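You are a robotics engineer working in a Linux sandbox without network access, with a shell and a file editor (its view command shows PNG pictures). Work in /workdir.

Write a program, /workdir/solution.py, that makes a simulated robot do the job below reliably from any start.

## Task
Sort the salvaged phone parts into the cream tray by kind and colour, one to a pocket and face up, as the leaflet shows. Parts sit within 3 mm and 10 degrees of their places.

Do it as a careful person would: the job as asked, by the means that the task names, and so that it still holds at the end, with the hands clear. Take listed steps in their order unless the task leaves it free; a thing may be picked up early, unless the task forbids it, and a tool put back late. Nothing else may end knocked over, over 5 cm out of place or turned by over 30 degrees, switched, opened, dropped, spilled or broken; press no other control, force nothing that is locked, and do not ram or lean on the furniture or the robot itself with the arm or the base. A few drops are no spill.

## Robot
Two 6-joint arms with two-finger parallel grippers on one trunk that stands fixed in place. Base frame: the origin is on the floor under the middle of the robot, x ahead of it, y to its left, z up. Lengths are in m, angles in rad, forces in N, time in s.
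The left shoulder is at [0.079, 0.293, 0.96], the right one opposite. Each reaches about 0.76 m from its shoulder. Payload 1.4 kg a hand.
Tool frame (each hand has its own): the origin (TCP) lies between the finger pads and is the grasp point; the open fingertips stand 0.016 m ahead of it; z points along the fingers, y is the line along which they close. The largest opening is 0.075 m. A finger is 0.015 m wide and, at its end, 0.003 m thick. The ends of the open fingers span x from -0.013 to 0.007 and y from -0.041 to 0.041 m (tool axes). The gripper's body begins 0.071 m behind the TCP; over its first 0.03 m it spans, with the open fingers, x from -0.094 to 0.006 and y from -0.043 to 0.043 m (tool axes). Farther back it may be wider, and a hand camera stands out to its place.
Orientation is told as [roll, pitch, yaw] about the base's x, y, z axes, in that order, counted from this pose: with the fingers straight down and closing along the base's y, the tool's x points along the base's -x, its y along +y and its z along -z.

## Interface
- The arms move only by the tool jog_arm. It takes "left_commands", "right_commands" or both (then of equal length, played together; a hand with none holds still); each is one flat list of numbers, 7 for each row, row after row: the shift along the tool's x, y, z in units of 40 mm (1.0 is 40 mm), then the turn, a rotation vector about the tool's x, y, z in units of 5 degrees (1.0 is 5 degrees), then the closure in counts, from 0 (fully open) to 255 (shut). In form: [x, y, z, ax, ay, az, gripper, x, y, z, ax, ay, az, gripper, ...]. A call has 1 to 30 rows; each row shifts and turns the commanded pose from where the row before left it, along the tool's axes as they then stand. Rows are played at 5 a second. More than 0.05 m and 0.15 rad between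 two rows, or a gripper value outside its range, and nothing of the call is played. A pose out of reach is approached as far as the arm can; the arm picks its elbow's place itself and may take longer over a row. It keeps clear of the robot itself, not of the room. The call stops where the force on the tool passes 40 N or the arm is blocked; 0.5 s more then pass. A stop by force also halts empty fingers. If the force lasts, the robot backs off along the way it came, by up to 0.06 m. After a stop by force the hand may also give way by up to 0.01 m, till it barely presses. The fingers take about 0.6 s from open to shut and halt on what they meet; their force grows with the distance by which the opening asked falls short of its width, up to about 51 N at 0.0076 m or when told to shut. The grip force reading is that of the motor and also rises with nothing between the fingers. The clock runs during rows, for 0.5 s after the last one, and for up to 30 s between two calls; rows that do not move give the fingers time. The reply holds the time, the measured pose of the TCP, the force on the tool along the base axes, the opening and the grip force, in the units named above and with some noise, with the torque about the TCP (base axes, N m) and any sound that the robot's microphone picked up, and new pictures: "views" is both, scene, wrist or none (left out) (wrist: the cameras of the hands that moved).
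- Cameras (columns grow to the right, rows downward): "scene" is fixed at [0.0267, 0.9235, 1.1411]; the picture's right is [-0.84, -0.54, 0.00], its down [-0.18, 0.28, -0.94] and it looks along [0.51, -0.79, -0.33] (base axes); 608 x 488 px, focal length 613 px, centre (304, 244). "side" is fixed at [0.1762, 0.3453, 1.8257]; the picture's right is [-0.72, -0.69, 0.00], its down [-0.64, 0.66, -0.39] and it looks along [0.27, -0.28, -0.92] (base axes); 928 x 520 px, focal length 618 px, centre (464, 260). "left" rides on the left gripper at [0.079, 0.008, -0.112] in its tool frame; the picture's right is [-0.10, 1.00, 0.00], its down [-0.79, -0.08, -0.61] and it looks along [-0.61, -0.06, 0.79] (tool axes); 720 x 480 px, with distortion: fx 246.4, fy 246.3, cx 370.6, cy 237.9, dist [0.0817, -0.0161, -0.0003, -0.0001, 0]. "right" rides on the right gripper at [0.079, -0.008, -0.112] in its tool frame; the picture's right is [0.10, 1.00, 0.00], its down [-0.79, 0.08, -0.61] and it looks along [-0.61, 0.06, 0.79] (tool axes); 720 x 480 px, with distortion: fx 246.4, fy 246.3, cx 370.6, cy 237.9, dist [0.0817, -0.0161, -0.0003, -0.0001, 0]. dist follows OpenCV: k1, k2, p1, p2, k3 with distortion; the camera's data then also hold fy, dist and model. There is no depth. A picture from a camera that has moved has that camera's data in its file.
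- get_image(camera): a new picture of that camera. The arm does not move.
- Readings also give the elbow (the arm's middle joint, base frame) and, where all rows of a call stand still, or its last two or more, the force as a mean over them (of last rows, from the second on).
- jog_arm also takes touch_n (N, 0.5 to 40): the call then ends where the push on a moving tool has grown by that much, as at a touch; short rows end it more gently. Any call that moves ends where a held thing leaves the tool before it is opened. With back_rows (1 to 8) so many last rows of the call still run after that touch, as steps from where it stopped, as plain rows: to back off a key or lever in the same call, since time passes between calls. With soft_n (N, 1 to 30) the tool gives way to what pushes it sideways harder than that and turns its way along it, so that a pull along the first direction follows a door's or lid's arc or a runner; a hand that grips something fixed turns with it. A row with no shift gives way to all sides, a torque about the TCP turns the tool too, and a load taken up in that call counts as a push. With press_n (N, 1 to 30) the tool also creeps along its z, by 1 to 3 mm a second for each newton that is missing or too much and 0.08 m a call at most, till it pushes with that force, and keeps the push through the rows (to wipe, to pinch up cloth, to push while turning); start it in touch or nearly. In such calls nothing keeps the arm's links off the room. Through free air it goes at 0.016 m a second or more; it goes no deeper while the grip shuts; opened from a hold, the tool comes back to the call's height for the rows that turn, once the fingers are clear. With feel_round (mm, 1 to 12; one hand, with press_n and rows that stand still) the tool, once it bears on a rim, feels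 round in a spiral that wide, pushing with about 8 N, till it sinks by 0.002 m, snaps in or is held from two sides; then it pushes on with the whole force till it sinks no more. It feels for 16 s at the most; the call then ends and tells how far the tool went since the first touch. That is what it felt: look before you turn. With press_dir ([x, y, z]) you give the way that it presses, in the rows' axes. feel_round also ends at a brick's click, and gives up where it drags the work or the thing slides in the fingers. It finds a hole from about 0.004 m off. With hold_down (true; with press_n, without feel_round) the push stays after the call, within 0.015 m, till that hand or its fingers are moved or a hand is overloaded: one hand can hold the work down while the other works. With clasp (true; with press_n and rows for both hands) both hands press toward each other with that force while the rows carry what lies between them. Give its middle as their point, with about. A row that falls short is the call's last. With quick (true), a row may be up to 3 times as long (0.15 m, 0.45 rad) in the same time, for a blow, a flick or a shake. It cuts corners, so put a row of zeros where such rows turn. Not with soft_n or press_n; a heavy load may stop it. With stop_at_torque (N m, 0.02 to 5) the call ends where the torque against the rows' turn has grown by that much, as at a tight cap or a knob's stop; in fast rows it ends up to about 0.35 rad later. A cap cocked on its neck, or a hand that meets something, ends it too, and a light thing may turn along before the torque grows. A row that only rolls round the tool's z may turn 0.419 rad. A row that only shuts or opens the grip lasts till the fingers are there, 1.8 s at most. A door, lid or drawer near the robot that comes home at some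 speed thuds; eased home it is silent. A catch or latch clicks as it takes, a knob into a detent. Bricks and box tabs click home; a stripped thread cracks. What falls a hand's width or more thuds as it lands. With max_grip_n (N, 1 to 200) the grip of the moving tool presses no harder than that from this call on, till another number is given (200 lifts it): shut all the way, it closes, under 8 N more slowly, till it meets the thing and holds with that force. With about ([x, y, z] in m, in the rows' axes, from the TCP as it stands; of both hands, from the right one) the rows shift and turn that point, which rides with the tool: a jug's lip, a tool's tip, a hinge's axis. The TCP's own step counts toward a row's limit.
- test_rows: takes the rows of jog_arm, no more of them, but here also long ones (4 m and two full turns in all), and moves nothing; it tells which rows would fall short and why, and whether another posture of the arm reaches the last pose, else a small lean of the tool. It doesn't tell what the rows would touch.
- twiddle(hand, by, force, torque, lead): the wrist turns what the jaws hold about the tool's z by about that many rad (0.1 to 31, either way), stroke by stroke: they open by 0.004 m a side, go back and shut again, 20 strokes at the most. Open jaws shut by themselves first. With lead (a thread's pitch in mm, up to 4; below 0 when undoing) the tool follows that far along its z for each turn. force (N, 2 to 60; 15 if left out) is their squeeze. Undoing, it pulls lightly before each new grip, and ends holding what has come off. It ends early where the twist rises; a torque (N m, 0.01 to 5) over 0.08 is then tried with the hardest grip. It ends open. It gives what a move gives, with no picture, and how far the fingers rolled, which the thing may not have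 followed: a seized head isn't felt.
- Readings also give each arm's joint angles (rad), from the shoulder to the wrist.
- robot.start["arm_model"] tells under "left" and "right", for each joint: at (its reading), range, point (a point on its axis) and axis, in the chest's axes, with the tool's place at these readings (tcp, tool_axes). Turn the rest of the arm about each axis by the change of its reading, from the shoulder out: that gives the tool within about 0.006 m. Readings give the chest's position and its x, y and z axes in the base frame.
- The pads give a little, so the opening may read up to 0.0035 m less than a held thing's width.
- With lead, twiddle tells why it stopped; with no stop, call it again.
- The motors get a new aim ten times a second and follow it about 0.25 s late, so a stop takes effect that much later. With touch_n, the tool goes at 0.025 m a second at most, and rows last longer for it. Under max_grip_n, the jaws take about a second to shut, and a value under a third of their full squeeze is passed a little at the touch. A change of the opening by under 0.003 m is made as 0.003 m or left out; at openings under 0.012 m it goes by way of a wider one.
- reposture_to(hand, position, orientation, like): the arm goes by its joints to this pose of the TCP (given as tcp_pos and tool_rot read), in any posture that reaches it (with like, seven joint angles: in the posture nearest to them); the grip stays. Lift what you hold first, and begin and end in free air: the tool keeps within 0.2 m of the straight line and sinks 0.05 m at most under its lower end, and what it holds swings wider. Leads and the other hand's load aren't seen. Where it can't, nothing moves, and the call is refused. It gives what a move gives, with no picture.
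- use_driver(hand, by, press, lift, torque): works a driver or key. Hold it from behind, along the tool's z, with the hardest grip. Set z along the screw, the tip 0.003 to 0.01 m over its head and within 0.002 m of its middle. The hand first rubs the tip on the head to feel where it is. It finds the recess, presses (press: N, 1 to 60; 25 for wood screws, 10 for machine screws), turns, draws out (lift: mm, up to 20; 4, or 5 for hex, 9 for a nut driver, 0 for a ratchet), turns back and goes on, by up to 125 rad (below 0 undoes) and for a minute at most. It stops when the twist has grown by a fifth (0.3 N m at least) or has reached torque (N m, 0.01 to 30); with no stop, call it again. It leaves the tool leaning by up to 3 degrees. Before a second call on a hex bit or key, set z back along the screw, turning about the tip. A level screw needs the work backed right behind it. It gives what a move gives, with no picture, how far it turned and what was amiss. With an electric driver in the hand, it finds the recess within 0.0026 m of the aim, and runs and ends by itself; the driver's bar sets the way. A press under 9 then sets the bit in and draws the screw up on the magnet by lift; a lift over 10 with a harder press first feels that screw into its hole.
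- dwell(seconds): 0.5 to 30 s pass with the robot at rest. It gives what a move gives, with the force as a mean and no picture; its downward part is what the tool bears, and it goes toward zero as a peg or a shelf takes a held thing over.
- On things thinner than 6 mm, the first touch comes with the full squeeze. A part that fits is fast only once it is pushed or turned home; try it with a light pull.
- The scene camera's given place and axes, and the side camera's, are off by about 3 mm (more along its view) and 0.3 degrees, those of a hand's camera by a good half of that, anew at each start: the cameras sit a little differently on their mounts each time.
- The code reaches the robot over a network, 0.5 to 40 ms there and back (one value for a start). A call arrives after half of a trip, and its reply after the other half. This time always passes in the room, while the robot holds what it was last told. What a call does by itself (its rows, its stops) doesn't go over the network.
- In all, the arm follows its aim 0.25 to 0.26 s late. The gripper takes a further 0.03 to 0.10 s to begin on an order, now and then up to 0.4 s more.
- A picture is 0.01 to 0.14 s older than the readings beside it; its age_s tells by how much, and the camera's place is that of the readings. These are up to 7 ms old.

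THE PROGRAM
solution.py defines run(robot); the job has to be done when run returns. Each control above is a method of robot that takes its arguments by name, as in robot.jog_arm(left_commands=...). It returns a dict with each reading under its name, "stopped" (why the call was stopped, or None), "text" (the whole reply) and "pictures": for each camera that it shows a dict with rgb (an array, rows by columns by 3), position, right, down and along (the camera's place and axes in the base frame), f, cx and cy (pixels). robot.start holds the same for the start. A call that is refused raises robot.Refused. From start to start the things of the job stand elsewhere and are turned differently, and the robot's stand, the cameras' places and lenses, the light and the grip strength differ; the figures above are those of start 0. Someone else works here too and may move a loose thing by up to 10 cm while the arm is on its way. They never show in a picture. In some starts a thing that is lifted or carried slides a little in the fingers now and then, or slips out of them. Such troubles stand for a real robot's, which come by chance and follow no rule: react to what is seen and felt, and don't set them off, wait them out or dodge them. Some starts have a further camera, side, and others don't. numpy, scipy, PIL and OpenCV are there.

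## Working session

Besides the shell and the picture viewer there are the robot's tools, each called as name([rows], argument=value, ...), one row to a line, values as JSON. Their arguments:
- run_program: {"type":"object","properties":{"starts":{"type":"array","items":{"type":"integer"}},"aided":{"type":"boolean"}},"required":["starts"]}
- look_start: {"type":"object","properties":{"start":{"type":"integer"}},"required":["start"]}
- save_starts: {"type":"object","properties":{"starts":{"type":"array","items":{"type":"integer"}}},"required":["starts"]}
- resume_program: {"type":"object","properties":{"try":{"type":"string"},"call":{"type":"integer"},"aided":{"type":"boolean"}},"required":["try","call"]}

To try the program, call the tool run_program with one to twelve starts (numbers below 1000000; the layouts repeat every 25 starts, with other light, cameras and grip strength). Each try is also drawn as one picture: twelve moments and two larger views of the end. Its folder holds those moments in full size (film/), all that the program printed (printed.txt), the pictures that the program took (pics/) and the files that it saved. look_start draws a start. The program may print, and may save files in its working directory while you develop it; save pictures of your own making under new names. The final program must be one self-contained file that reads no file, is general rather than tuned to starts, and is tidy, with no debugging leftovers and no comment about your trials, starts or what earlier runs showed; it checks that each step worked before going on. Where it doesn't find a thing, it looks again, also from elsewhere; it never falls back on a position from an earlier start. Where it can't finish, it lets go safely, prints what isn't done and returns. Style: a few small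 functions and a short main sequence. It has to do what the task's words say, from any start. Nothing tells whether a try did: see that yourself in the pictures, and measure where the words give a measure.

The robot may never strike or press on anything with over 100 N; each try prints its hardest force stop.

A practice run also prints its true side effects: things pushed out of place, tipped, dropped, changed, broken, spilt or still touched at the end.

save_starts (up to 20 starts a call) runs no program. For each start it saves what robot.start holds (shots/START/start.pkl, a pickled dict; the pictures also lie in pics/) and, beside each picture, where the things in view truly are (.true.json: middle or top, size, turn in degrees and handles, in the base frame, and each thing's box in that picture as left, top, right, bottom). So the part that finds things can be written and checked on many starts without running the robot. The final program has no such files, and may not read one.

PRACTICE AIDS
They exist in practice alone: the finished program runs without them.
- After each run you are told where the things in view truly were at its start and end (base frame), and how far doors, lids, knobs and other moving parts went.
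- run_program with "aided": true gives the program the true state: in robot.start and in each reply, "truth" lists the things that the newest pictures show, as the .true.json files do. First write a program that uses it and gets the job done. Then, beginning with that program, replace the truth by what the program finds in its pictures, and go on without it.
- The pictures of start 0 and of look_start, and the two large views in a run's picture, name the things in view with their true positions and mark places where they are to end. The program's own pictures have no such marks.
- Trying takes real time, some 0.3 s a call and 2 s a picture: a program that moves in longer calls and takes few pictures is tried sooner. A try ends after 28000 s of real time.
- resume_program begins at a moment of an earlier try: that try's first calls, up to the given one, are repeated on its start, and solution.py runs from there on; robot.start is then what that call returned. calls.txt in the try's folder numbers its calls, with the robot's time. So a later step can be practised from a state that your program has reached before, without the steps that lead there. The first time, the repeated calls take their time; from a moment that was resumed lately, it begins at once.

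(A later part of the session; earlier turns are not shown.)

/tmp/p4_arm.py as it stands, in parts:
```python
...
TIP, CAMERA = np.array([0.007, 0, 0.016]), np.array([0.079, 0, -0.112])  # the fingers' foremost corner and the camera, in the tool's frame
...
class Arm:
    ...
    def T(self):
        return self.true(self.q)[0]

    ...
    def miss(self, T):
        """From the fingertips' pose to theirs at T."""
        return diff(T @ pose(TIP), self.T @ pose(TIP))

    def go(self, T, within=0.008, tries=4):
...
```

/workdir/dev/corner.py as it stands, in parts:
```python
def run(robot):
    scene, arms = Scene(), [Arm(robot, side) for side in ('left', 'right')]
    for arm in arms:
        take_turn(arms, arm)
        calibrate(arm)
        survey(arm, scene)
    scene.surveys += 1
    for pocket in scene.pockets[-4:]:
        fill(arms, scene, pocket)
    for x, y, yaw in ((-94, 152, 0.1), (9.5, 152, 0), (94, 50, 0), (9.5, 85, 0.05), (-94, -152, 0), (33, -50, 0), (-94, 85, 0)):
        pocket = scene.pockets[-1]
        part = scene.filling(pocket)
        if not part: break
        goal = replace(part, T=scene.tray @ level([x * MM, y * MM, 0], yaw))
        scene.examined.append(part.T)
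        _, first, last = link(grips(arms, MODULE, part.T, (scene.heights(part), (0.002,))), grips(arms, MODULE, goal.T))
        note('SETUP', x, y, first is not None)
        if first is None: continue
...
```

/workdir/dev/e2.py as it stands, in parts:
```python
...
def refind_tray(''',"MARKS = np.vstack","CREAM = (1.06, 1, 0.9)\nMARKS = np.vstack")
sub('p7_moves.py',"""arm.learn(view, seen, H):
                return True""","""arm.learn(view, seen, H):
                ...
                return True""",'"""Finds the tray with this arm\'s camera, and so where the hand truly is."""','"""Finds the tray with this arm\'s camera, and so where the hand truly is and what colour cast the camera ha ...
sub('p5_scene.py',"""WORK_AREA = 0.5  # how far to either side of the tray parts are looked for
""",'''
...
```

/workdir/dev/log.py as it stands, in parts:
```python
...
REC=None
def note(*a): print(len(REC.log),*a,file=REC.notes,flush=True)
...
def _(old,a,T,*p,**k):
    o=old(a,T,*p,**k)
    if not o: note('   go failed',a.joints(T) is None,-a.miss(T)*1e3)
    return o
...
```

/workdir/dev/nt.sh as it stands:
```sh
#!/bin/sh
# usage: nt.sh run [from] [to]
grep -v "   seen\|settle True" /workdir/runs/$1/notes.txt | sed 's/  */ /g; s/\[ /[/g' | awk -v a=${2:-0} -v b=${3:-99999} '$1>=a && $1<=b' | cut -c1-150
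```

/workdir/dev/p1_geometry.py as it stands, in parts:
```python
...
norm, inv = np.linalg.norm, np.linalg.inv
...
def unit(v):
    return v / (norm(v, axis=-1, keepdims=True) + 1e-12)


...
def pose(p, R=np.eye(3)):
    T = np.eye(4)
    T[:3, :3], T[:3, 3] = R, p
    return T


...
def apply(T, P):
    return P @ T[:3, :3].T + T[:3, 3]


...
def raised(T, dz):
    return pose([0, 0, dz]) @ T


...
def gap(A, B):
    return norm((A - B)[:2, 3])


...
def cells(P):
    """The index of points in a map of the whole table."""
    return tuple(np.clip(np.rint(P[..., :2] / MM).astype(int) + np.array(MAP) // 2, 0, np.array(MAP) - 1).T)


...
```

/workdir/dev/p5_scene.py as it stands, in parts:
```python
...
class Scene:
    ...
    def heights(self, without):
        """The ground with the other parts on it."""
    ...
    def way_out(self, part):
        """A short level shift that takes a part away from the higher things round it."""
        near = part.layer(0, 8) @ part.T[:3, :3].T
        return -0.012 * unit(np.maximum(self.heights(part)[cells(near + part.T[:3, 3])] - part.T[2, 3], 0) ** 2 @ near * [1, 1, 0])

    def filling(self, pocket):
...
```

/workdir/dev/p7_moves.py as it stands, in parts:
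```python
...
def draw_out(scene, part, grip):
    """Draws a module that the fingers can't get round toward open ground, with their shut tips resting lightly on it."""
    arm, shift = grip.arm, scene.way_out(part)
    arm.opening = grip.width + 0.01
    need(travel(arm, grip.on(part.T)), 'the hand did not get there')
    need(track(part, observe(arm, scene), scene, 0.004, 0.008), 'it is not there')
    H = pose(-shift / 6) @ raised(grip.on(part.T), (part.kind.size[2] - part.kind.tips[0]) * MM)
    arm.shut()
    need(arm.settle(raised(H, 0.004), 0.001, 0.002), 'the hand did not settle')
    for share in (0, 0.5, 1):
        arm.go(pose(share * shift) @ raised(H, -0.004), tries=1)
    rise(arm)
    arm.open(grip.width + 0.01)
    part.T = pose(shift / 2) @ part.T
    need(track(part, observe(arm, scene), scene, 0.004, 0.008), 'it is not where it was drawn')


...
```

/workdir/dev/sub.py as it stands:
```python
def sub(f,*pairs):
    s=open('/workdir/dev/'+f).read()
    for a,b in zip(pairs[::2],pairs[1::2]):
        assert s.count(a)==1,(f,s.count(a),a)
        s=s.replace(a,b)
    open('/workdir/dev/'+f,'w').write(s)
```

run_program(starts=[124,126])

```text
start 124: the program ran to its end; ended at 939 s after 689 calls; force stops 0; side effects: none; picture: runs/038_start124/film.png
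truly, at the start (base frame, m): charge port board middle [0.576, -0.383, 0.732], turned 81.0 degrees; charge port board middle [0.641, -0.381, 0.732], turned -104.0 degrees; charge port board middle [0.565, 0.374, 0.732], turned 102.0 degrees; charge port board middle [0.628, 0.376, 0.732], turned 103.0 degrees; charge port board middle [0.573, 0.282, 0.732], turned -82.0 degrees; charge port board middle [0.442, 0.369, 0.732], turned -94.0 degrees; dual sim holder middle [0.509, -0.293, 0.731], turned -89.0 degrees; dual sim holder middle [0.576, -0.291, 0.731], turned 93.0 degrees; dual sim holder middle [0.514, -0.387, 0.731], turned 90.0 degrees; dual sim holder middle [0.384, 0.368, 0.731], turned -109.0 degrees; dual sim holder middle [0.639, -0.288, 0.731], turned -98.0 degrees; dual sim holder middle [0.629, 0.284, 0.731], turned 77.0 degrees; camera bezel middle [0.391, -0.299, 0.731], turned -106.0 degrees; camera module middle [0.602, 0.394, 0.727], turned 106.0 degrees; camera bezel middle [0.391, -0.391, 0.731], turned -75.0 degrees; camera module middle [0.492, -0.369, 0.73], turned 154.0 degrees
truly, at the end (base frame, m): charge port board middle [0.576, -0.383, 0.732], turned 81.0 degrees; charge port board middle [0.641, -0.381, 0.732], turned -104.0 degrees; charge port board middle [0.565, 0.374, 0.732], turned 102.0 degrees; charge port board middle [0.376, 0.172, 0.722], turned 44.0 degrees; charge port board middle [0.573, 0.282, 0.732], turned -82.0 degrees; charge port board middle [0.442, 0.369, 0.732], turned -94.0 degrees; dual sim holder middle [0.509, -0.293, 0.731], turned -89.0 degrees; dual sim holder middle [0.576, -0.291, 0.731], turned 93.0 degrees; dual sim holder middle [0.514, -0.387, 0.731], turned 90.0 degrees; dual sim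 holder middle [0.384, 0.367, 0.731], turned -109.0 degrees; dual sim holder middle [0.639, -0.288, 0.731], turned -98.0 degrees; dual sim holder middle [0.629, 0.284, 0.731], turned 77.0 degrees; camera bezel middle [0.391, -0.299, 0.731], turned -106.0 degrees; camera module middle [0.459, 0.145, 0.731], turned 89.0 degrees; camera bezel middle [0.391, -0.391, 0.731], turned -75.0 degrees; camera module middle [0.492, -0.369, 0.73], turned 154.0 degrees
Trouble with a module: the fingers missed it.
Trouble with a module: the fingers missed it.
Trouble with a module: the hand did not settle.

start 126: the program ran to its end; ended at 763 s after 572 calls; force stops 0; side effects: none; picture: runs/038_start126/film.png
truly, at the start (base frame, m): charge port board middle [0.571, -0.363, 0.732], turned 66.0 degrees; charge port board middle [0.635, -0.377, 0.732], turned -119.0 degrees; charge port board middle [0.545, 0.338, 0.732], turned 100.0 degrees; charge port board middle [0.607, 0.338, 0.732], turned 101.0 degrees; charge port board middle [0.549, 0.246, 0.732], turned -84.0 degrees; charge port board middle [0.422, 0.338, 0.732], turned -96.0 degrees; dual sim holder middle [0.53, -0.259, 0.731], turned -104.0 degrees; dual sim holder middle [0.596, -0.274, 0.731], turned 78.0 degrees; dual sim holder middle [0.511, -0.351, 0.731], turned 75.0 degrees; dual sim holder middle [0.363, 0.338, 0.731], turned -111.0 degrees; dual sim holder middle [0.657, -0.287, 0.731], turned -113.0 degrees; dual sim holder middle [0.605, 0.246, 0.731], turned 75.0 degrees; camera bezel middle [0.415, -0.234, 0.731], turned -121.0 degrees; camera module middle [0.387, 0.188, 0.726], turned -65.0 degrees; camera bezel middle [0.39, -0.323, 0.731], turned -90.0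 degrees; camera module middle [0.477, -0.365, 0.727], turned 30.0 degrees
truly, at the end (base frame, m): charge port board middle [0.571, -0.363, 0.732], turned 66.0 degrees; charge port board middle [0.635, -0.377, 0.732], turned -119.0 degrees; charge port board middle [0.545, 0.338, 0.732], turned 100.0 degrees; charge port board middle [0.374, 0.139, 0.722], turned 43.0 degrees; charge port board middle [0.549, 0.246, 0.732], turned -84.0 degrees; charge port board middle [0.422, 0.338, 0.732], turned -96.0 degrees; dual sim holder middle [0.53, -0.259, 0.731], turned -104.0 degrees; dual sim holder middle [0.596, -0.274, 0.731], turned 78.0 degrees; dual sim holder middle [0.511, -0.351, 0.731], turned 75.0 degrees; dual sim holder middle [0.363, 0.338, 0.731], turned -111.0 degrees; dual sim holder middle [0.657, -0.287, 0.731], turned -113.0 degrees; dual sim holder middle [0.605, 0.246, 0.731], turned 75.0 degrees; camera bezel middle [0.415, -0.234, 0.731], turned -121.0 degrees; camera module middle [0.509, 0.146, 0.731], turned -2.0 degrees; camera bezel middle [0.39, -0.323, 0.731], turned -90.0 degrees; camera module middle [0.459, 0.107, 0.731], turned 0.0 degrees
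```

```bash
cd /workdir/dev; for s in 124 126; do echo == $s; ./nt.sh 038_start$s | grep "DRAW\|SETUP\|FAILED\|LIES\|PLAN\|shut\|STOPPED\|TRAY\|False"; done
```

```text
== 124
51 PLAN module [159.3 87.5 -7. -2. -6.8 905.7] 0.55 ('left', 50, 3, 3) to [-155. -10. 785.4] s 1.1
52 DRAW [159.3 87.5 -7. ] [-0. -0. 0.]
55 shut 0.0 tip [161.9 90. 73.6]
65 DRAWN [-6.3 4.3 0.3 -7.8 -1.2 -23.1]
65 PLAN module [153. 91.8 -6.7 -9.9 -4.3 882.6] 0.54 ('left', 50, 3, 3) to [-155. -10. 785.4] s 1.5
72 shut 13.2 tip [151.8 89.2 -1.5]
82 LIES module [0.3 1. 0.2 -4. -5.8 27.8] False
82 PLAN module [-154.7 -9. -6.8 -6.1 -3.9 813.2] 0.54 ('left', 22, 3, 0) to [-17.4 135.5 0. ] s 0.7
88 shut 13.6 tip [-156.7 -7.5 -5.3]
98 LIES module [0.4 0.4 0.3 -1.8 4.4 1575.2] seated
98 PLAN green board [97.8 367.6 2.8 9. -1.8 -2915.2] 0.43 ('left', 32, 2, 2) to [-155. 165. 2356.2] s 2.2
109 shut 43.2 tip [101.3 367.9 0.1]
120 LIES green board [0.6 -2.3 0. -5.7 2.2 -22.5] False
126 there module [15.6 422.1 -4.8 -204.5 -162.1 1156.3] 0.71 False
126 there black board [43.1 273.8 2.9 3.8 -3.4 142.2] 0.59 False
126 there module [74.2 387. -4. -12.1 2.2 229.8] 0.54 False
126 there purple holder [100. 274.1 2.8 4.3 1.3 2906.6] 0.48 False
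126 there green board [35.7 364.8 3.2 9.2 -9.3 -2922. ] 0.46 False
126 PLAN module [74.2 387. -4. -12.1 2.2 229.8] 0.54 ('left', 27, 0, 0) to [-17.4 97.3 0. ] s 0.5
126 DRAW [74.2 387. -4. ] [0.7 12. -0. ]
129 shut 0.0 tip [69.1 389.3 25. ]
137 DRAWN [2.2 0.9 -0. 7.4 -10.7 7.3]
137 PLAN module [76.5 387.9 -4. -6. -9.4 237. ] 0.54 ('left', 27, 0, 0) to [-17.4 97.3 0. ] s 0.7
137 DRAW [76.5 387.9 -4. ] [1.5 11.9 -0. ]
140 shut 0.2 tip [72. 388.7 27.8]
147 go failed False [0.5 -8.6 4.5 -19.8 4.2 -15.9]
150 DRAWN [0.1 -0.1 0.1 5.3 0.2 23.1]
150 PLAN module [76.6 387.8 -3.9 -0.5 -9.9 260.1] 0.55 ('left', 27, 0, 0) to [-17.4 97.3 0. ] s 1.1
150 DRAW [76.6 387.8 -3.9] [1.7 11.9 0. ]
153 shut 0.0 tip [72.5 390.8 25.8]
160 go failed False [-1.9 -9. 4.5 -19.8 5.4 -12.9]
163 DRAWN [1. 0.3 -0. 0.2 -0.1 12.9]
163 PLAN module [77.6 388.1 -4. -0.3 -10. 273. ] 0.56 ('left', 27, 0, 0) to [-17.4 97.3 0. ] s 0.5
163 DRAW [77.6 388.1 -4. ] [2. 11.8 0. ]
167 shut 0.0 tip [74.1 388.4 28.7]
172 go failed False [-0.5 -8.8 4.2 -18.6 6.6 -12.8]
175 DRAWN [-0.6 0.6 0. 4.7 2.9 16.3]
175 PLAN module [77. 388.7 -3.9 4.8 -7.8 289.3] 0.59 ('left', 27, 0, 0) to [-17.4 97.3 0. ] s 0.6
175 DRAW [77. 388.7 -3.9] [2.7 11.7 0. ]
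179 shut 0.0 tip [74. 389.6 26.4]
185 go failed False [-1.3 -8.6 4.6 -8.5 6. -9.5]
188 DRAWN [1.7 -0.6 -0. 1.7 -1.1 -11.2]
188 PLAN module [78.7 388.1 -4. 6.3 -9.2 278. ] 0.59 ('left', 27, 0, 0) to [-17.4 97.3 0. ] s 0.5
188 DRAW [78.7 388.1 -4. ] [1.9 11.8 0. ]
192 shut 0.4 tip [76. 389.8 24.7]
198 go failed False [-0.5 -7.3 3.6 -18.3 -2.2 -11.5]
201 DRAWN [1.6 1.4 0.1 -0.3 -2.8 -19.8]
201 PLAN module [80.2 389.6 -3.9 5.5 -12. 258.2] 0.55 ('left', 27, 0, 0) to [-17.4 97.3 0. ] s 0.5
201 DRAW [80.2 389.6 -3.9] [3.1 11.6 0. ]
207 shut 0.0 tip [80. 387.7 30.4]
214 DRAWN [0.1 0.6 0.1 2.6 -1.5 0.7]
214 PLAN module [80.3 390.2 -3.8 7.8 -13.8 259. ] 0.6 ('left', 27, 0, 0) to [-17.4 97.3 0. ] s 0.5
224 shut 0.0 tip [85.1 390.4 -0.4]
224 FAILED the fingers missed it
225 shut 0.0 tip [85.1 390.5 -0.4]
233 there module [15.6 422.1 -4.8 -204.5 -162.1 1156.3] 0.71 False
233 there module [74.6 388.8 -4.1 -8.7 -7.1 199.4] 0.57 False
233 there purple holder [100. 274.1 2.8 4.3 1.3 2906.6] 0.48 False
233 there green board [35.1 365.7 2.9 -1.3 -2.4 -2924.2] 0.46 False
233 PLAN module [74.6 388.8 -4.1 -8.7 -7.1 199.4] 0.57 ('left', 27, 0, 0) to [-17.4 97.3 0. ] s 0.5
233 DRAW [74.6 388.8 -4.1] [2.4 11.8 -0. ]
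236 shut 0.0 tip [75.7 392.4 30.8]
241 go failed False [-0.9 -8.1 5. -15.6 0.4 -10.5]
244 DRAWN [1.6 0.8 0.1 14.1 3. 24.8]
244 PLAN module [76.2 389.5 -4. 5.7 -5.6 224.2] 0.54 ('left', 27, 0, 0) to [-68.5 135.5 0. ] s 0.7
262 shut 13.2 tip [79. 392.8 -2.7]
275 LIES module [0.1 -0. 0. -6.9 -6.5 -45.1] seated
275 PLAN module [15.6 422.1 -4.8 -204.5 -162.1 1156.3] 0.71 ('left', 22, 3, 0) to [-68.5 97.3 0. ] s 0.5
277 refind False share 0.4 0.8 s view 276
279 refind False share 0.42 0.8 s view 278
282 shut 13.2 tip [16.5 425.2 -1.8]
294 LIES module [-0.1 0.8 -0.1 -3.6 -4.1 1563.1] seated
294 SETUP -94 152 True
303 shut 13.2 tip [-71.5 97.5 3.2]
320 LIES module [3.3 -5.2 0.4 0.1 -7.9 1732.9] NOT SEATED
320 PLAN module [-90.7 146.8 0.4 -0.3 -8. 1832.9] 0.56 ('left', 22, 3, 0) to [-68.5 97.3 0. ] s 1.0
327 shut 13.2 tip [-92.8 145.4 2.6]
338 LIES module [-0. -0.1 -0.1 -6.8 2.2 1564. ] seated
338 SETUP 9.5 152 True
347 shut 13.4 tip [-72.5 97.3 2.1]
359 LIES module [-4.8 1.6 1.2 -2.4 2. 1489.9] NOT SEATED
359 PLAN module [4.7 153.6 1.2 -2.4 2. 1489.9] 0.56 ('left', 16, 0, 0) to [-68.5 97.3 0. ] s 1.0
373 shut 0.0 tip [6.5 148.3 10.9]
373 FAILED the fingers missed it
374 shut 0.0 tip [6.6 148.3 10.9]
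382 there module [3.7 154. 0.1 -3.8 -0.1 183.5] 0.59 False
382 PLAN module [3.7 154. 0.1 -3.8 -0.1 183.5] 0.59 ('left', 27, 3, 0) to [-68.5 97.3 0. ] s 0.4
390 shut 13.2 tip [4.1 156.6 3.9]
401 LIES module [0.2 -0.7 -0.2 5.4 -2.3 1571.1] seated
401 SETUP 94 50 True
411 shut 13.2 tip [-70.3 96.9 1.8]
424 LIES module [-2.4 0.5 0.3 -8.9 -5.3 1600.2] NOT SEATED
424 PLAN module [91.6 50.5 0.3 -8.9 -5.3 1600.2] 0.53 ('left', 36, 3, 3) to [-155. -10. 785.4] s 0.8
431 shut 13.2 tip [90.2 51.4 3.1]
438 LIES module [-0.1 -0.5 0.1 -6.2 -3.4 4.4] False
438 PLAN module [-155.1 -10.5 -6.9 -7.2 -0.8 789.8] 0.6 ('left', 16, 3, 0) to [-68.5 97.3 0. ] s 0.5
444 shut 13.2 tip [-158.7 -8.1 -5.7]
455 LIES module [0.3 0.1 0.2 -5.2 0.9 1543.1] seated
455 SETUP 9.5 85 True
463 shut 13.2 tip [-70.5 97. 4.3]
476 LIES module [-1.3 0.7 0.1 -1.1 -2.6 1583.4] seated
476 PLAN module [8.2 85.7 0.1 -1.2 -2.6 1633.4] 0.53 ('left', 22, 3, 0) to [-68.5 97.3 0. ] s 0.7
476 DRAW [8.2 85.7 0.1] [-7.6 9.3 -0. ]
479 shut 0.4 tip [6. 83.9 30.7]
488 DRAWN [-3. 5.4 0. 1.8 -5.3 17.3]
488 PLAN module [5.2 91.1 0.2 -4.1 -8.2 1650.7] 0.55 ('left', 27, 3, 0) to [-68.5 97.3 0. ] s 0.4
495 shut 13.2 tip [6.3 91.5 3.5]
508 LIES module [0.2 0.1 -0.2 -4.9 -1. 1535.4] seated
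508 SETUP -94 -152 True
518 shut 13.2 tip [-71.1 96.9 2.1]
530 LIES module [4.5 -3.5 -0.8 141. -121.2 -46.6] NOT SEATED
530 PLAN module [-89.5 -155.5 -0.8 141. -121.2 -46.6] 0.47 ('right', -12, 1, 1) to [-155. -10. 785.4] s 1.0
535 settle False 1 [-10.7 37.7 -8. -347.4 163.4 -211.9]
535 FAILED the hand did not settle
542 there module [-89.5 -150.1 1.7 256.9 -24.5 -148.2] 0.63 False
542 PLAN module [-89.5 -150.1 1.7 256.9 -24.5 -148.2] 0.63 ('right', 22, 1, 0) to [-155. -10. 785.4] s 0.9
549 shut 13.4 tip [-89.5 -149.5 3.4]
558 LIES module [-2. 0.2 0.3 0.1 1.7 -1554.1] False
558 PLAN module [-157. -9.8 -6.7 0.7 1.4 -768.7] 0.7 ('left', 16, 0, 0) to [-68.5 97.3 0. ] s 0.5
567 shut 13.6 tip [-160.3 -6.8 -5.2]
577 LIES module [-0.3 0.2 0.2 -1.2 -10.4 -30.2] seated
577 SETUP 33 -50 True
586 shut 13.2 tip [-69.2 97.7 1.9]
597 LIES module [-1.5 1.5 0. -2.6 5.6 8.7] NOT SEATED
597 PLAN module [31.5 -48.5 0. -2.6 5.6 8.7] 0.37 ('right', 32, 0, 0) to [-155. -10. 785.4] s 0.8
607 shut 13.2 tip [31.3 -48. 2.7]
617 LIES module [2.1 2.8 0.3 4.8 -1.9 21.6] False
617 PLAN module [-152.9 -7.2 -6.7 3.8 -3.7 807. ] 0.6 ('left', 16, 3, 0) to [-68.5 97.3 0. ] s 0.5
625 shut 13.6 tip [-155.9 -5.8 -2.8]
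637 LIES module [0.2 -0. 0. -2.5 -2.4 1494.8] seated
637 SETUP -94 85 True
646 shut 13.4 tip [-73.6 98.8 2.2]
660 LIES module [-0.1 -0.1 -0. 1.3 -9.1 1593.8] seated
660 PLAN module [-94.1 84.9 -0. 1.3 -9.1 1593.8] 0.44 ('left', 8, 3, 0) to [-68.5 97.3 0. ] s 0.5
660 DRAW [-94.1 84.9 -0. ] [6.9 9.8 0. ]
663 shut 0.0 tip [-101.4 85.1 28.5]
667 go failed False [-5.4 -5.1 4. -5.2 13.5 -7.5]
670 DRAWN [1.4 3.3 0.1 -2.6 -2.7 -4.9]
670 PLAN module [-92.7 88.2 0.1 -2.9 -9.1 1588.9] 0.64 ('left', 0, 2, 3) to [-68.5 97.3 0. ] s 0.6
677 shut 13.6 tip [-93.9 99. 2.3]
688 LIES module [-0.2 -0.3 -0.1 -5.5 4.4 1584.2] seated
== 126
51 PLAN module [-142.6 179.5 -4.4 180.5 -36.4 423.5] 0.79 ('left', 16, 3, 0) to [-17.4 135.5 0. ] s 0.6
59 shut 13.3 tip [-141.2 181.9 -0.8]
71 LIES module [-0.2 0.2 0.1 -0.6 -1.4 1554.8] seated
71 PLAN module [-123.7 286.3 -3.6 7.9 0.6 100.7] 0.7 ('left', 16, 0, 0) to [-17.4 97.3 0. ] s 0.8
81 shut 13.3 tip [-123.8 285.8 1.1]
91 LIES module [0.1 0.7 0.2 1.8 -6.1 -13.6] seated
91 PLAN green board [77.9 327.6 3.3 -2.7 -11.9 -2955.3] 0.41 ('left', 27, 2, 2) to [-155. 130. 2356.2] s 2.0
99 shut 43.2 tip [81.3 327.5 2.5]
107 LIES green board [-0.8 -0.2 0. -1.8 3.2 -29.6] False
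113 there black board [18.9 237.4 3.6 3.7 -4.8 102.2] 0.77 False
113 there purple holder [75.6 237.2 3.1 1.4 -9. 2881.8] 0.61 False
113 there module [88.8 295.4 -3.9 -1.3 -8.7 347.5] 0.48 False
113 there green board [14.9 329.5 3.1 10. -3.1 -2960.8] 0.47 False
113 PLAN module [88.8 295.4 -3.9 -1.3 -8.7 347.5] 0.48 ('left', 27, 0, 0) to [-68.5 135.5 0. ] s 0.5
119 shut 13.1 tip [86.1 296.1 -3.1]
130 LIES module [0. 0.2 -0. -0.5 -3.7 -11. ] seated
130 PLAN module [-51.6 -376.2 -4. -3.5 0.2 530.9] 0.55 ('right', 22, 3, 0) to [-155. -10. 785.4] s 1.1
138 shut 13.1 tip [-55.5 -376.2 -0.3]
147 LIES module [-1.6 -0.4 0.1 -5.2 -7.3 1519.5] False
147 PLAN module [-156.6 -10.4 -6.9 -8.7 -5.4 2304.8] 0.6 ('left', 16, 2, 0) to [-68.5 97.3 0. ] s 0.6
155 shut 13.1 tip [-158.1 -8.3 -4.9]
167 LIES module [-0.5 -0.1 0.2 -16.3 1.2 3118.3] seated
167 SETUP -94 152 True
177 shut 13.3 tip [-73.3 96.7 2.4]
190 LIES module [3.3 -2.9 0.2 -6.2 3.9 3129.6] NOT SEATED
190 PLAN module [-90.7 149.1 0.2 5.9 -4.1 -3053.5] 0.56 ('left', 22, 1, 0) to [-68.5 97.3 0. ] s 0.5
200 shut 13.3 tip [-91.8 148.3 2.8]
211 LIES module [-0.1 0. 0.4 -0.3 -2.6 -1567.3] seated
211 SETUP 9.5 152 True
221 shut 13.3 tip [-70.7 97.7 4. ]
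235 LIES module [-0.5 -0.1 0.3 6.3 -5.6 -1541.3] seated
235 PLAN module [9. 151.9 0.3 6.3 -5.6 -1541.3] 0.55 ('left', 8, 0, 0) to [-68.5 97.3 0. ] s 0.5
235 DRAW [9. 151.9 0.3] [-9.7 -7.1 -0. ]
238 shut 0.0 tip [9.9 156.6 31.1]
245 DRAWN [-3. -2.1 0. -5.9 9.4 -27.2]
245 PLAN module [6. 149.8 0.3 -5.7 -2.8 -1568.5] 0.57 ('left', 16, 1, 0) to [-68.5 97.3 0. ] s 0.5
245 DRAW [6. 149.8 0.3] [-11.2 -4.2 0. ]
248 shut 0.0 tip [1.3 147.2 29.8]
255 DRAWN [-2.8 -1.9 0.1 -2.3 -2.9 17.4]
255 PLAN module [3.2 147.9 0.4 -5.1 -6.9 -1551.1] 0.57 ('left', 22, 1, 0) to [-68.5 97.3 0. ] s 0.4
262 shut 13.3 tip [0.1 148. 1.3]
275 LIES module [-0.2 0.1 0.2 6.4 -1.1 -1596.9] seated
275 SETUP 94 50 True
284 shut 13.1 tip [-70.4 96.5 2.6]
298 LIES module [-0.7 0.1 0.9 5.5 -5.7 -1578.1] seated
298 PLAN module [93.3 50.1 0.9 5.5 -5.7 -1578.1] 0.54 ('left', 36, 1, 3) to [-155. -10. 785.4] s 0.8
305 shut 13.1 tip [95.1 49.4 3.6]
316 LIES module [1.2 -0.8 0.3 -6.7 8.2 3136.9] False
316 PLAN module [-153.8 -10.8 -6.7 2.5 -8.3 -2360.8] 0.57 ('left', 16, 1, 0) to [-68.5 97.3 0. ] s 0.5
323 shut 13.3 tip [-155.5 -8.5 -4. ]
336 LIES module [0.3 -0.2 0.2 -1.2 -6.2 -1560.5] seated
336 SETUP 9.5 85 True
345 shut 13.3 tip [-70.9 97.3 2.9]
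358 LIES module [0.5 2.8 0.1 1. 5.7 -1517.3] NOT SEATED
358 PLAN module [10. 87.8 0.1 1.1 5.7 -1467.3] 0.45 ('left', 16, 1, 0) to [-68.5 97.3 0. ] s 0.7
358 DRAW [10. 87.8 0.1] [-10. 6.7 0. ]
361 shut 0.0 tip [7.6 87.2 30. ]
366 go failed False [5.3 -3.5 5. -10.2 -17.1 -2.3]
369 DRAWN [-3. 1.5 -0. 0.3 -2.1 3.4]
369 PLAN module [7. 89.3 0. 2.9 4.1 -1463.8] 0.51 ('left', 16, 1, 0) to [-68.5 97.3 0. ] s 0.7
369 DRAW [7. 89.3 0. ] [-9.2 7.7 0. ]
372 shut 0.0 tip [3.1 90.5 28.3]
377 go failed False [4.6 -4.5 5. -13.3 -22. -2.1]
380 DRAWN [-4.1 2.3 0.2 0.9 -5.1 -46.3]
380 PLAN module [2.9 91.6 0.3 7.5 0.6 -1510.1] 0.54 ('left', 22, 1, 0) to [-68.5 97.3 0. ] s 0.4
388 shut 13.3 tip [0.6 91.6 2.4]
400 LIES module [0.2 0.1 0. 2. -10.9 -1605.4] seated
400 SETUP -94 -152 True
408 shut 13.3 tip [-70.7 96.8 2.4]
423 LIES module [5.1 1.5 1.6 -14.1 374.9 -3098.8] NOT SEATED
423 PLAN module [-88.9 -150.5 1.6 -14.1 374.9 -3098.8] 0.46 ('right', 27, 3, 0) to [-155. -10. 785.4] s 1.0
431 shut 13.3 tip [-87.3 -150.2 6.9]
442 LIES module [-1.2 -0.5 -0. -3.3 -0.4 1580.8] False
442 PLAN module [-156.2 -10.5 -7. -3.7 1.1 2366.2] 0.66 ('left', 16, 2, 0) to [-68.5 97.3 0. ] s 0.5
449 shut 13.1 tip [-157.4 -8.2 -6.1]
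460 LIES module [0. -0.6 0.2 0.9 -6.9 -3112.3] seated
460 SETUP 33 -50 True
468 shut 13.1 tip [-68.5 96.1 2.9]
482 LIES module [2.5 -0.6 0. 3.7 -7.5 -3063.5] NOT SEATED
482 PLAN module [35.5 -50.6 0. 3.7 -7.5 -3063.5] 0.51 ('right', 32, 2, 0) to [-155. -10. 785.4] s 1.2
493 shut 13.3 tip [33.8 -50.4 2.4]
502 LIES module [0.9 2.9 0.2 4.7 6.7 -3114. ] False
502 PLAN module [-154.1 -7.1 -6.8 5.6 3.6 -2328.6] 0.57 ('left', 16, 1, 0) to [-68.5 97.3 0. ] s 0.7
511 shut 13.3 tip [-156.4 -4.8 -5.4]
522 LIES module [0.4 0.3 0.1 3.1 -2.9 -1620.8] seated
522 SETUP -94 85 True
529 shut 13.3 tip [-72.5 97.9 3.3]
541 LIES module [-0.4 0.9 0.2 1.3 5.4 -1526.4] seated
541 PLAN module [-94.4 85.9 0.2 1.3 5.4 -1526.4] 0.51 ('left', 0, 1, 3) to [-68.5 97.3 0. ] s 0.5
541 DRAW [-94.4 85.9 0.2] [8.1 8.9 0. ]
544 shut 0.0 tip [-101. 83.5 29.2]
551 DRAWN [4.6 4.4 0.1 0.4 -2.5 0.8]
551 PLAN module [-89.8 90.3 0.2 3.6 3.7 -1525.6] 0.67 ('left', 16, 0, 0) to [-68.5 97.3 0. ] s 0.5
559 shut 13.6 tip [-91.4 93.4 1.9]
571 LIES module [0.5 -0.2 0.1 2.5 -4. 2.5] seated
```

```bash
cd /workdir/dev; python - <<'E'
from sub import sub
sub('p7_moves.py','''    for share in (0, 0.5, 1):
        arm.go(pose(share * shift) @ raised(H, -0.004), tries=1)
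''','''    for share in np.arange(0, 3.1, 0.5):
        if gap(arm.T, H) < norm(shift):
            arm.go(pose(share * shift) @ raised(H, -0.0025), tries=1)
''')
sub('p5_scene.py','''away from the higher things round it."""''','''away from the higher things round it, or else toward the robot."""''',
"        return -0.012 * unit(np.maximum(self.heights(part)[cells(near + part.T[:3, 3])] - part.T[2, 3], 0) ** 2 @ near * [1, 1, 0])\n",
"        higher = np.maximum(self.heights(part)[cells(near + part.T[:3, 3])] - part.T[2, 3], 0)\n        return -0.012 * unit(higher ** 2 @ near * [1, 1, 0] + [1e-5, 0, 0])\n")
sub('corner.py',"((-94, 152, 0.1), (9.5, 152, 0), (94, 50, 0), (9.5, 85, 0.05), (-94, -152, 0), (33, -50, 0), (-94, 85, 0))","((10, 152.5, 0), (9.5, 85, 0.05), (-94.5, 84.5, 0))")
sub('log.py',"    if not o: note('   go failed'","    if sys._getframe(2).f_code.co_name=='draw_out': note('   DRAW go',-a.miss(T)[:3]*1e3,apply(a.T,TIP)*1e3,REC.log[-1][2][a.side+'_wrist_force'])\n    if not o: note('   go failed'")
E
sh build.sh corner.py
```

```text
(no output)
```

run_program(starts=[124,149])

```text
start 124: the program ran to its end; ended at 937 s after 628 calls; force stops 0; side effects: none; picture: runs/039_start124/film.png
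truly, at the start (base frame, m): charge port board middle [0.576, -0.383, 0.732], turned 81.0 degrees; charge port board middle [0.641, -0.381, 0.732], turned -104.0 degrees; charge port board middle [0.565, 0.374, 0.732], turned 102.0 degrees; charge port board middle [0.628, 0.376, 0.732], turned 103.0 degrees; charge port board middle [0.573, 0.282, 0.732], turned -82.0 degrees; charge port board middle [0.442, 0.369, 0.732], turned -94.0 degrees; dual sim holder middle [0.509, -0.293, 0.731], turned -89.0 degrees; dual sim holder middle [0.576, -0.291, 0.731], turned 93.0 degrees; dual sim holder middle [0.514, -0.387, 0.731], turned 90.0 degrees; dual sim holder middle [0.384, 0.368, 0.731], turned -109.0 degrees; dual sim holder middle [0.639, -0.288, 0.731], turned -98.0 degrees; dual sim holder middle [0.629, 0.284, 0.731], turned 77.0 degrees; camera bezel middle [0.391, -0.299, 0.731], turned -106.0 degrees; camera module middle [0.602, 0.394, 0.727], turned 106.0 degrees; camera bezel middle [0.391, -0.391, 0.731], turned -75.0 degrees; camera module middle [0.492, -0.369, 0.73], turned 154.0 degrees
truly, at the end (base frame, m): charge port board middle [0.576, -0.383, 0.732], turned 81.0 degrees; charge port board middle [0.641, -0.381, 0.732], turned -104.0 degrees; charge port board middle [0.565, 0.374, 0.732], turned 102.0 degrees; charge port board middle [0.376, 0.172, 0.722], turned 49.0 degrees; charge port board middle [0.573, 0.282, 0.732], turned -82.0 degrees; charge port board middle [0.442, 0.369, 0.732], turned -94.0 degrees; dual sim holder middle [0.509, -0.293, 0.731], turned -89.0 degrees; dual sim holder middle [0.576, -0.291, 0.731], turned 93.0 degrees; dual sim holder middle [0.514, -0.387, 0.731], turned 90.0 degrees; dual sim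 holder middle [0.384, 0.368, 0.731], turned -109.0 degrees; dual sim holder middle [0.639, -0.288, 0.731], turned -98.0 degrees; dual sim holder middle [0.629, 0.284, 0.731], turned 77.0 degrees; camera bezel middle [0.391, -0.299, 0.731], turned -106.0 degrees; camera module middle [0.509, 0.107, 0.731], turned 89.0 degrees; camera bezel middle [0.391, -0.391, 0.731], turned -75.0 degrees; camera module middle [0.458, 0.106, 0.731], turned -89.0 degrees
Trouble with a module: the fingers missed it.
Trouble with a module: it is not where it was drawn.
Trouble with a module: the fingers missed it.
Trouble with a module: the fingers missed it.

start 149: the program ran to its end; ended at 579 s after 432 calls; force stops 0; side effects: none; picture: runs/039_start149/film.png
truly, at the start (base frame, m): charge port board middle [0.576, -0.383, 0.732], turned 81.0 degrees; charge port board middle [0.641, -0.381, 0.732], turned -104.0 degrees; charge port board middle [0.565, 0.374, 0.732], turned 102.0 degrees; charge port board middle [0.628, 0.376, 0.732], turned 103.0 degrees; charge port board middle [0.573, 0.282, 0.732], turned -82.0 degrees; charge port board middle [0.442, 0.369, 0.732], turned -94.0 degrees; dual sim holder middle [0.509, -0.293, 0.731], turned -89.0 degrees; dual sim holder middle [0.576, -0.291, 0.731], turned 93.0 degrees; dual sim holder middle [0.514, -0.387, 0.731], turned 90.0 degrees; dual sim holder middle [0.384, 0.368, 0.731], turned -109.0 degrees; dual sim holder middle [0.639, -0.288, 0.731], turned -98.0 degrees; dual sim holder middle [0.629, 0.284, 0.731], turned 77.0 degrees; camera bezel middle [0.391, -0.299, 0.731], turned -106.0 degrees; camera module middle [0.602, 0.394, 0.727], turned 106.0 degrees; camera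 bezel middle [0.391, -0.391, 0.731], turned -75.0 degrees; camera module middle [0.492, -0.369, 0.73], turned 154.0 degrees
truly, at the end (base frame, m): charge port board middle [0.576, -0.383, 0.732], turned 81.0 degrees; charge port board middle [0.641, -0.381, 0.732], turned -104.0 degrees; charge port board middle [0.565, 0.374, 0.732], turned 102.0 degrees; charge port board middle [0.374, 0.173, 0.722], turned 45.0 degrees; charge port board middle [0.573, 0.282, 0.732], turned -82.0 degrees; charge port board middle [0.442, 0.369, 0.732], turned -94.0 degrees; dual sim holder middle [0.509, -0.293, 0.731], turned -89.0 degrees; dual sim holder middle [0.576, -0.291, 0.731], turned 93.0 degrees; dual sim holder middle [0.514, -0.387, 0.731], turned 90.0 degrees; dual sim holder middle [0.384, 0.368, 0.731], turned -109.0 degrees; dual sim holder middle [0.639, -0.288, 0.731], turned -98.0 degrees; dual sim holder middle [0.629, 0.284, 0.731], turned 77.0 degrees; camera bezel middle [0.391, -0.299, 0.731], turned -106.0 degrees; camera module middle [0.512, 0.108, 0.731], turned 89.0 degrees; camera bezel middle [0.391, -0.391, 0.731], turned -75.0 degrees; camera module middle [0.461, 0.109, 0.731], turned -91.0 degrees
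Trouble with a module: it slipped.
```

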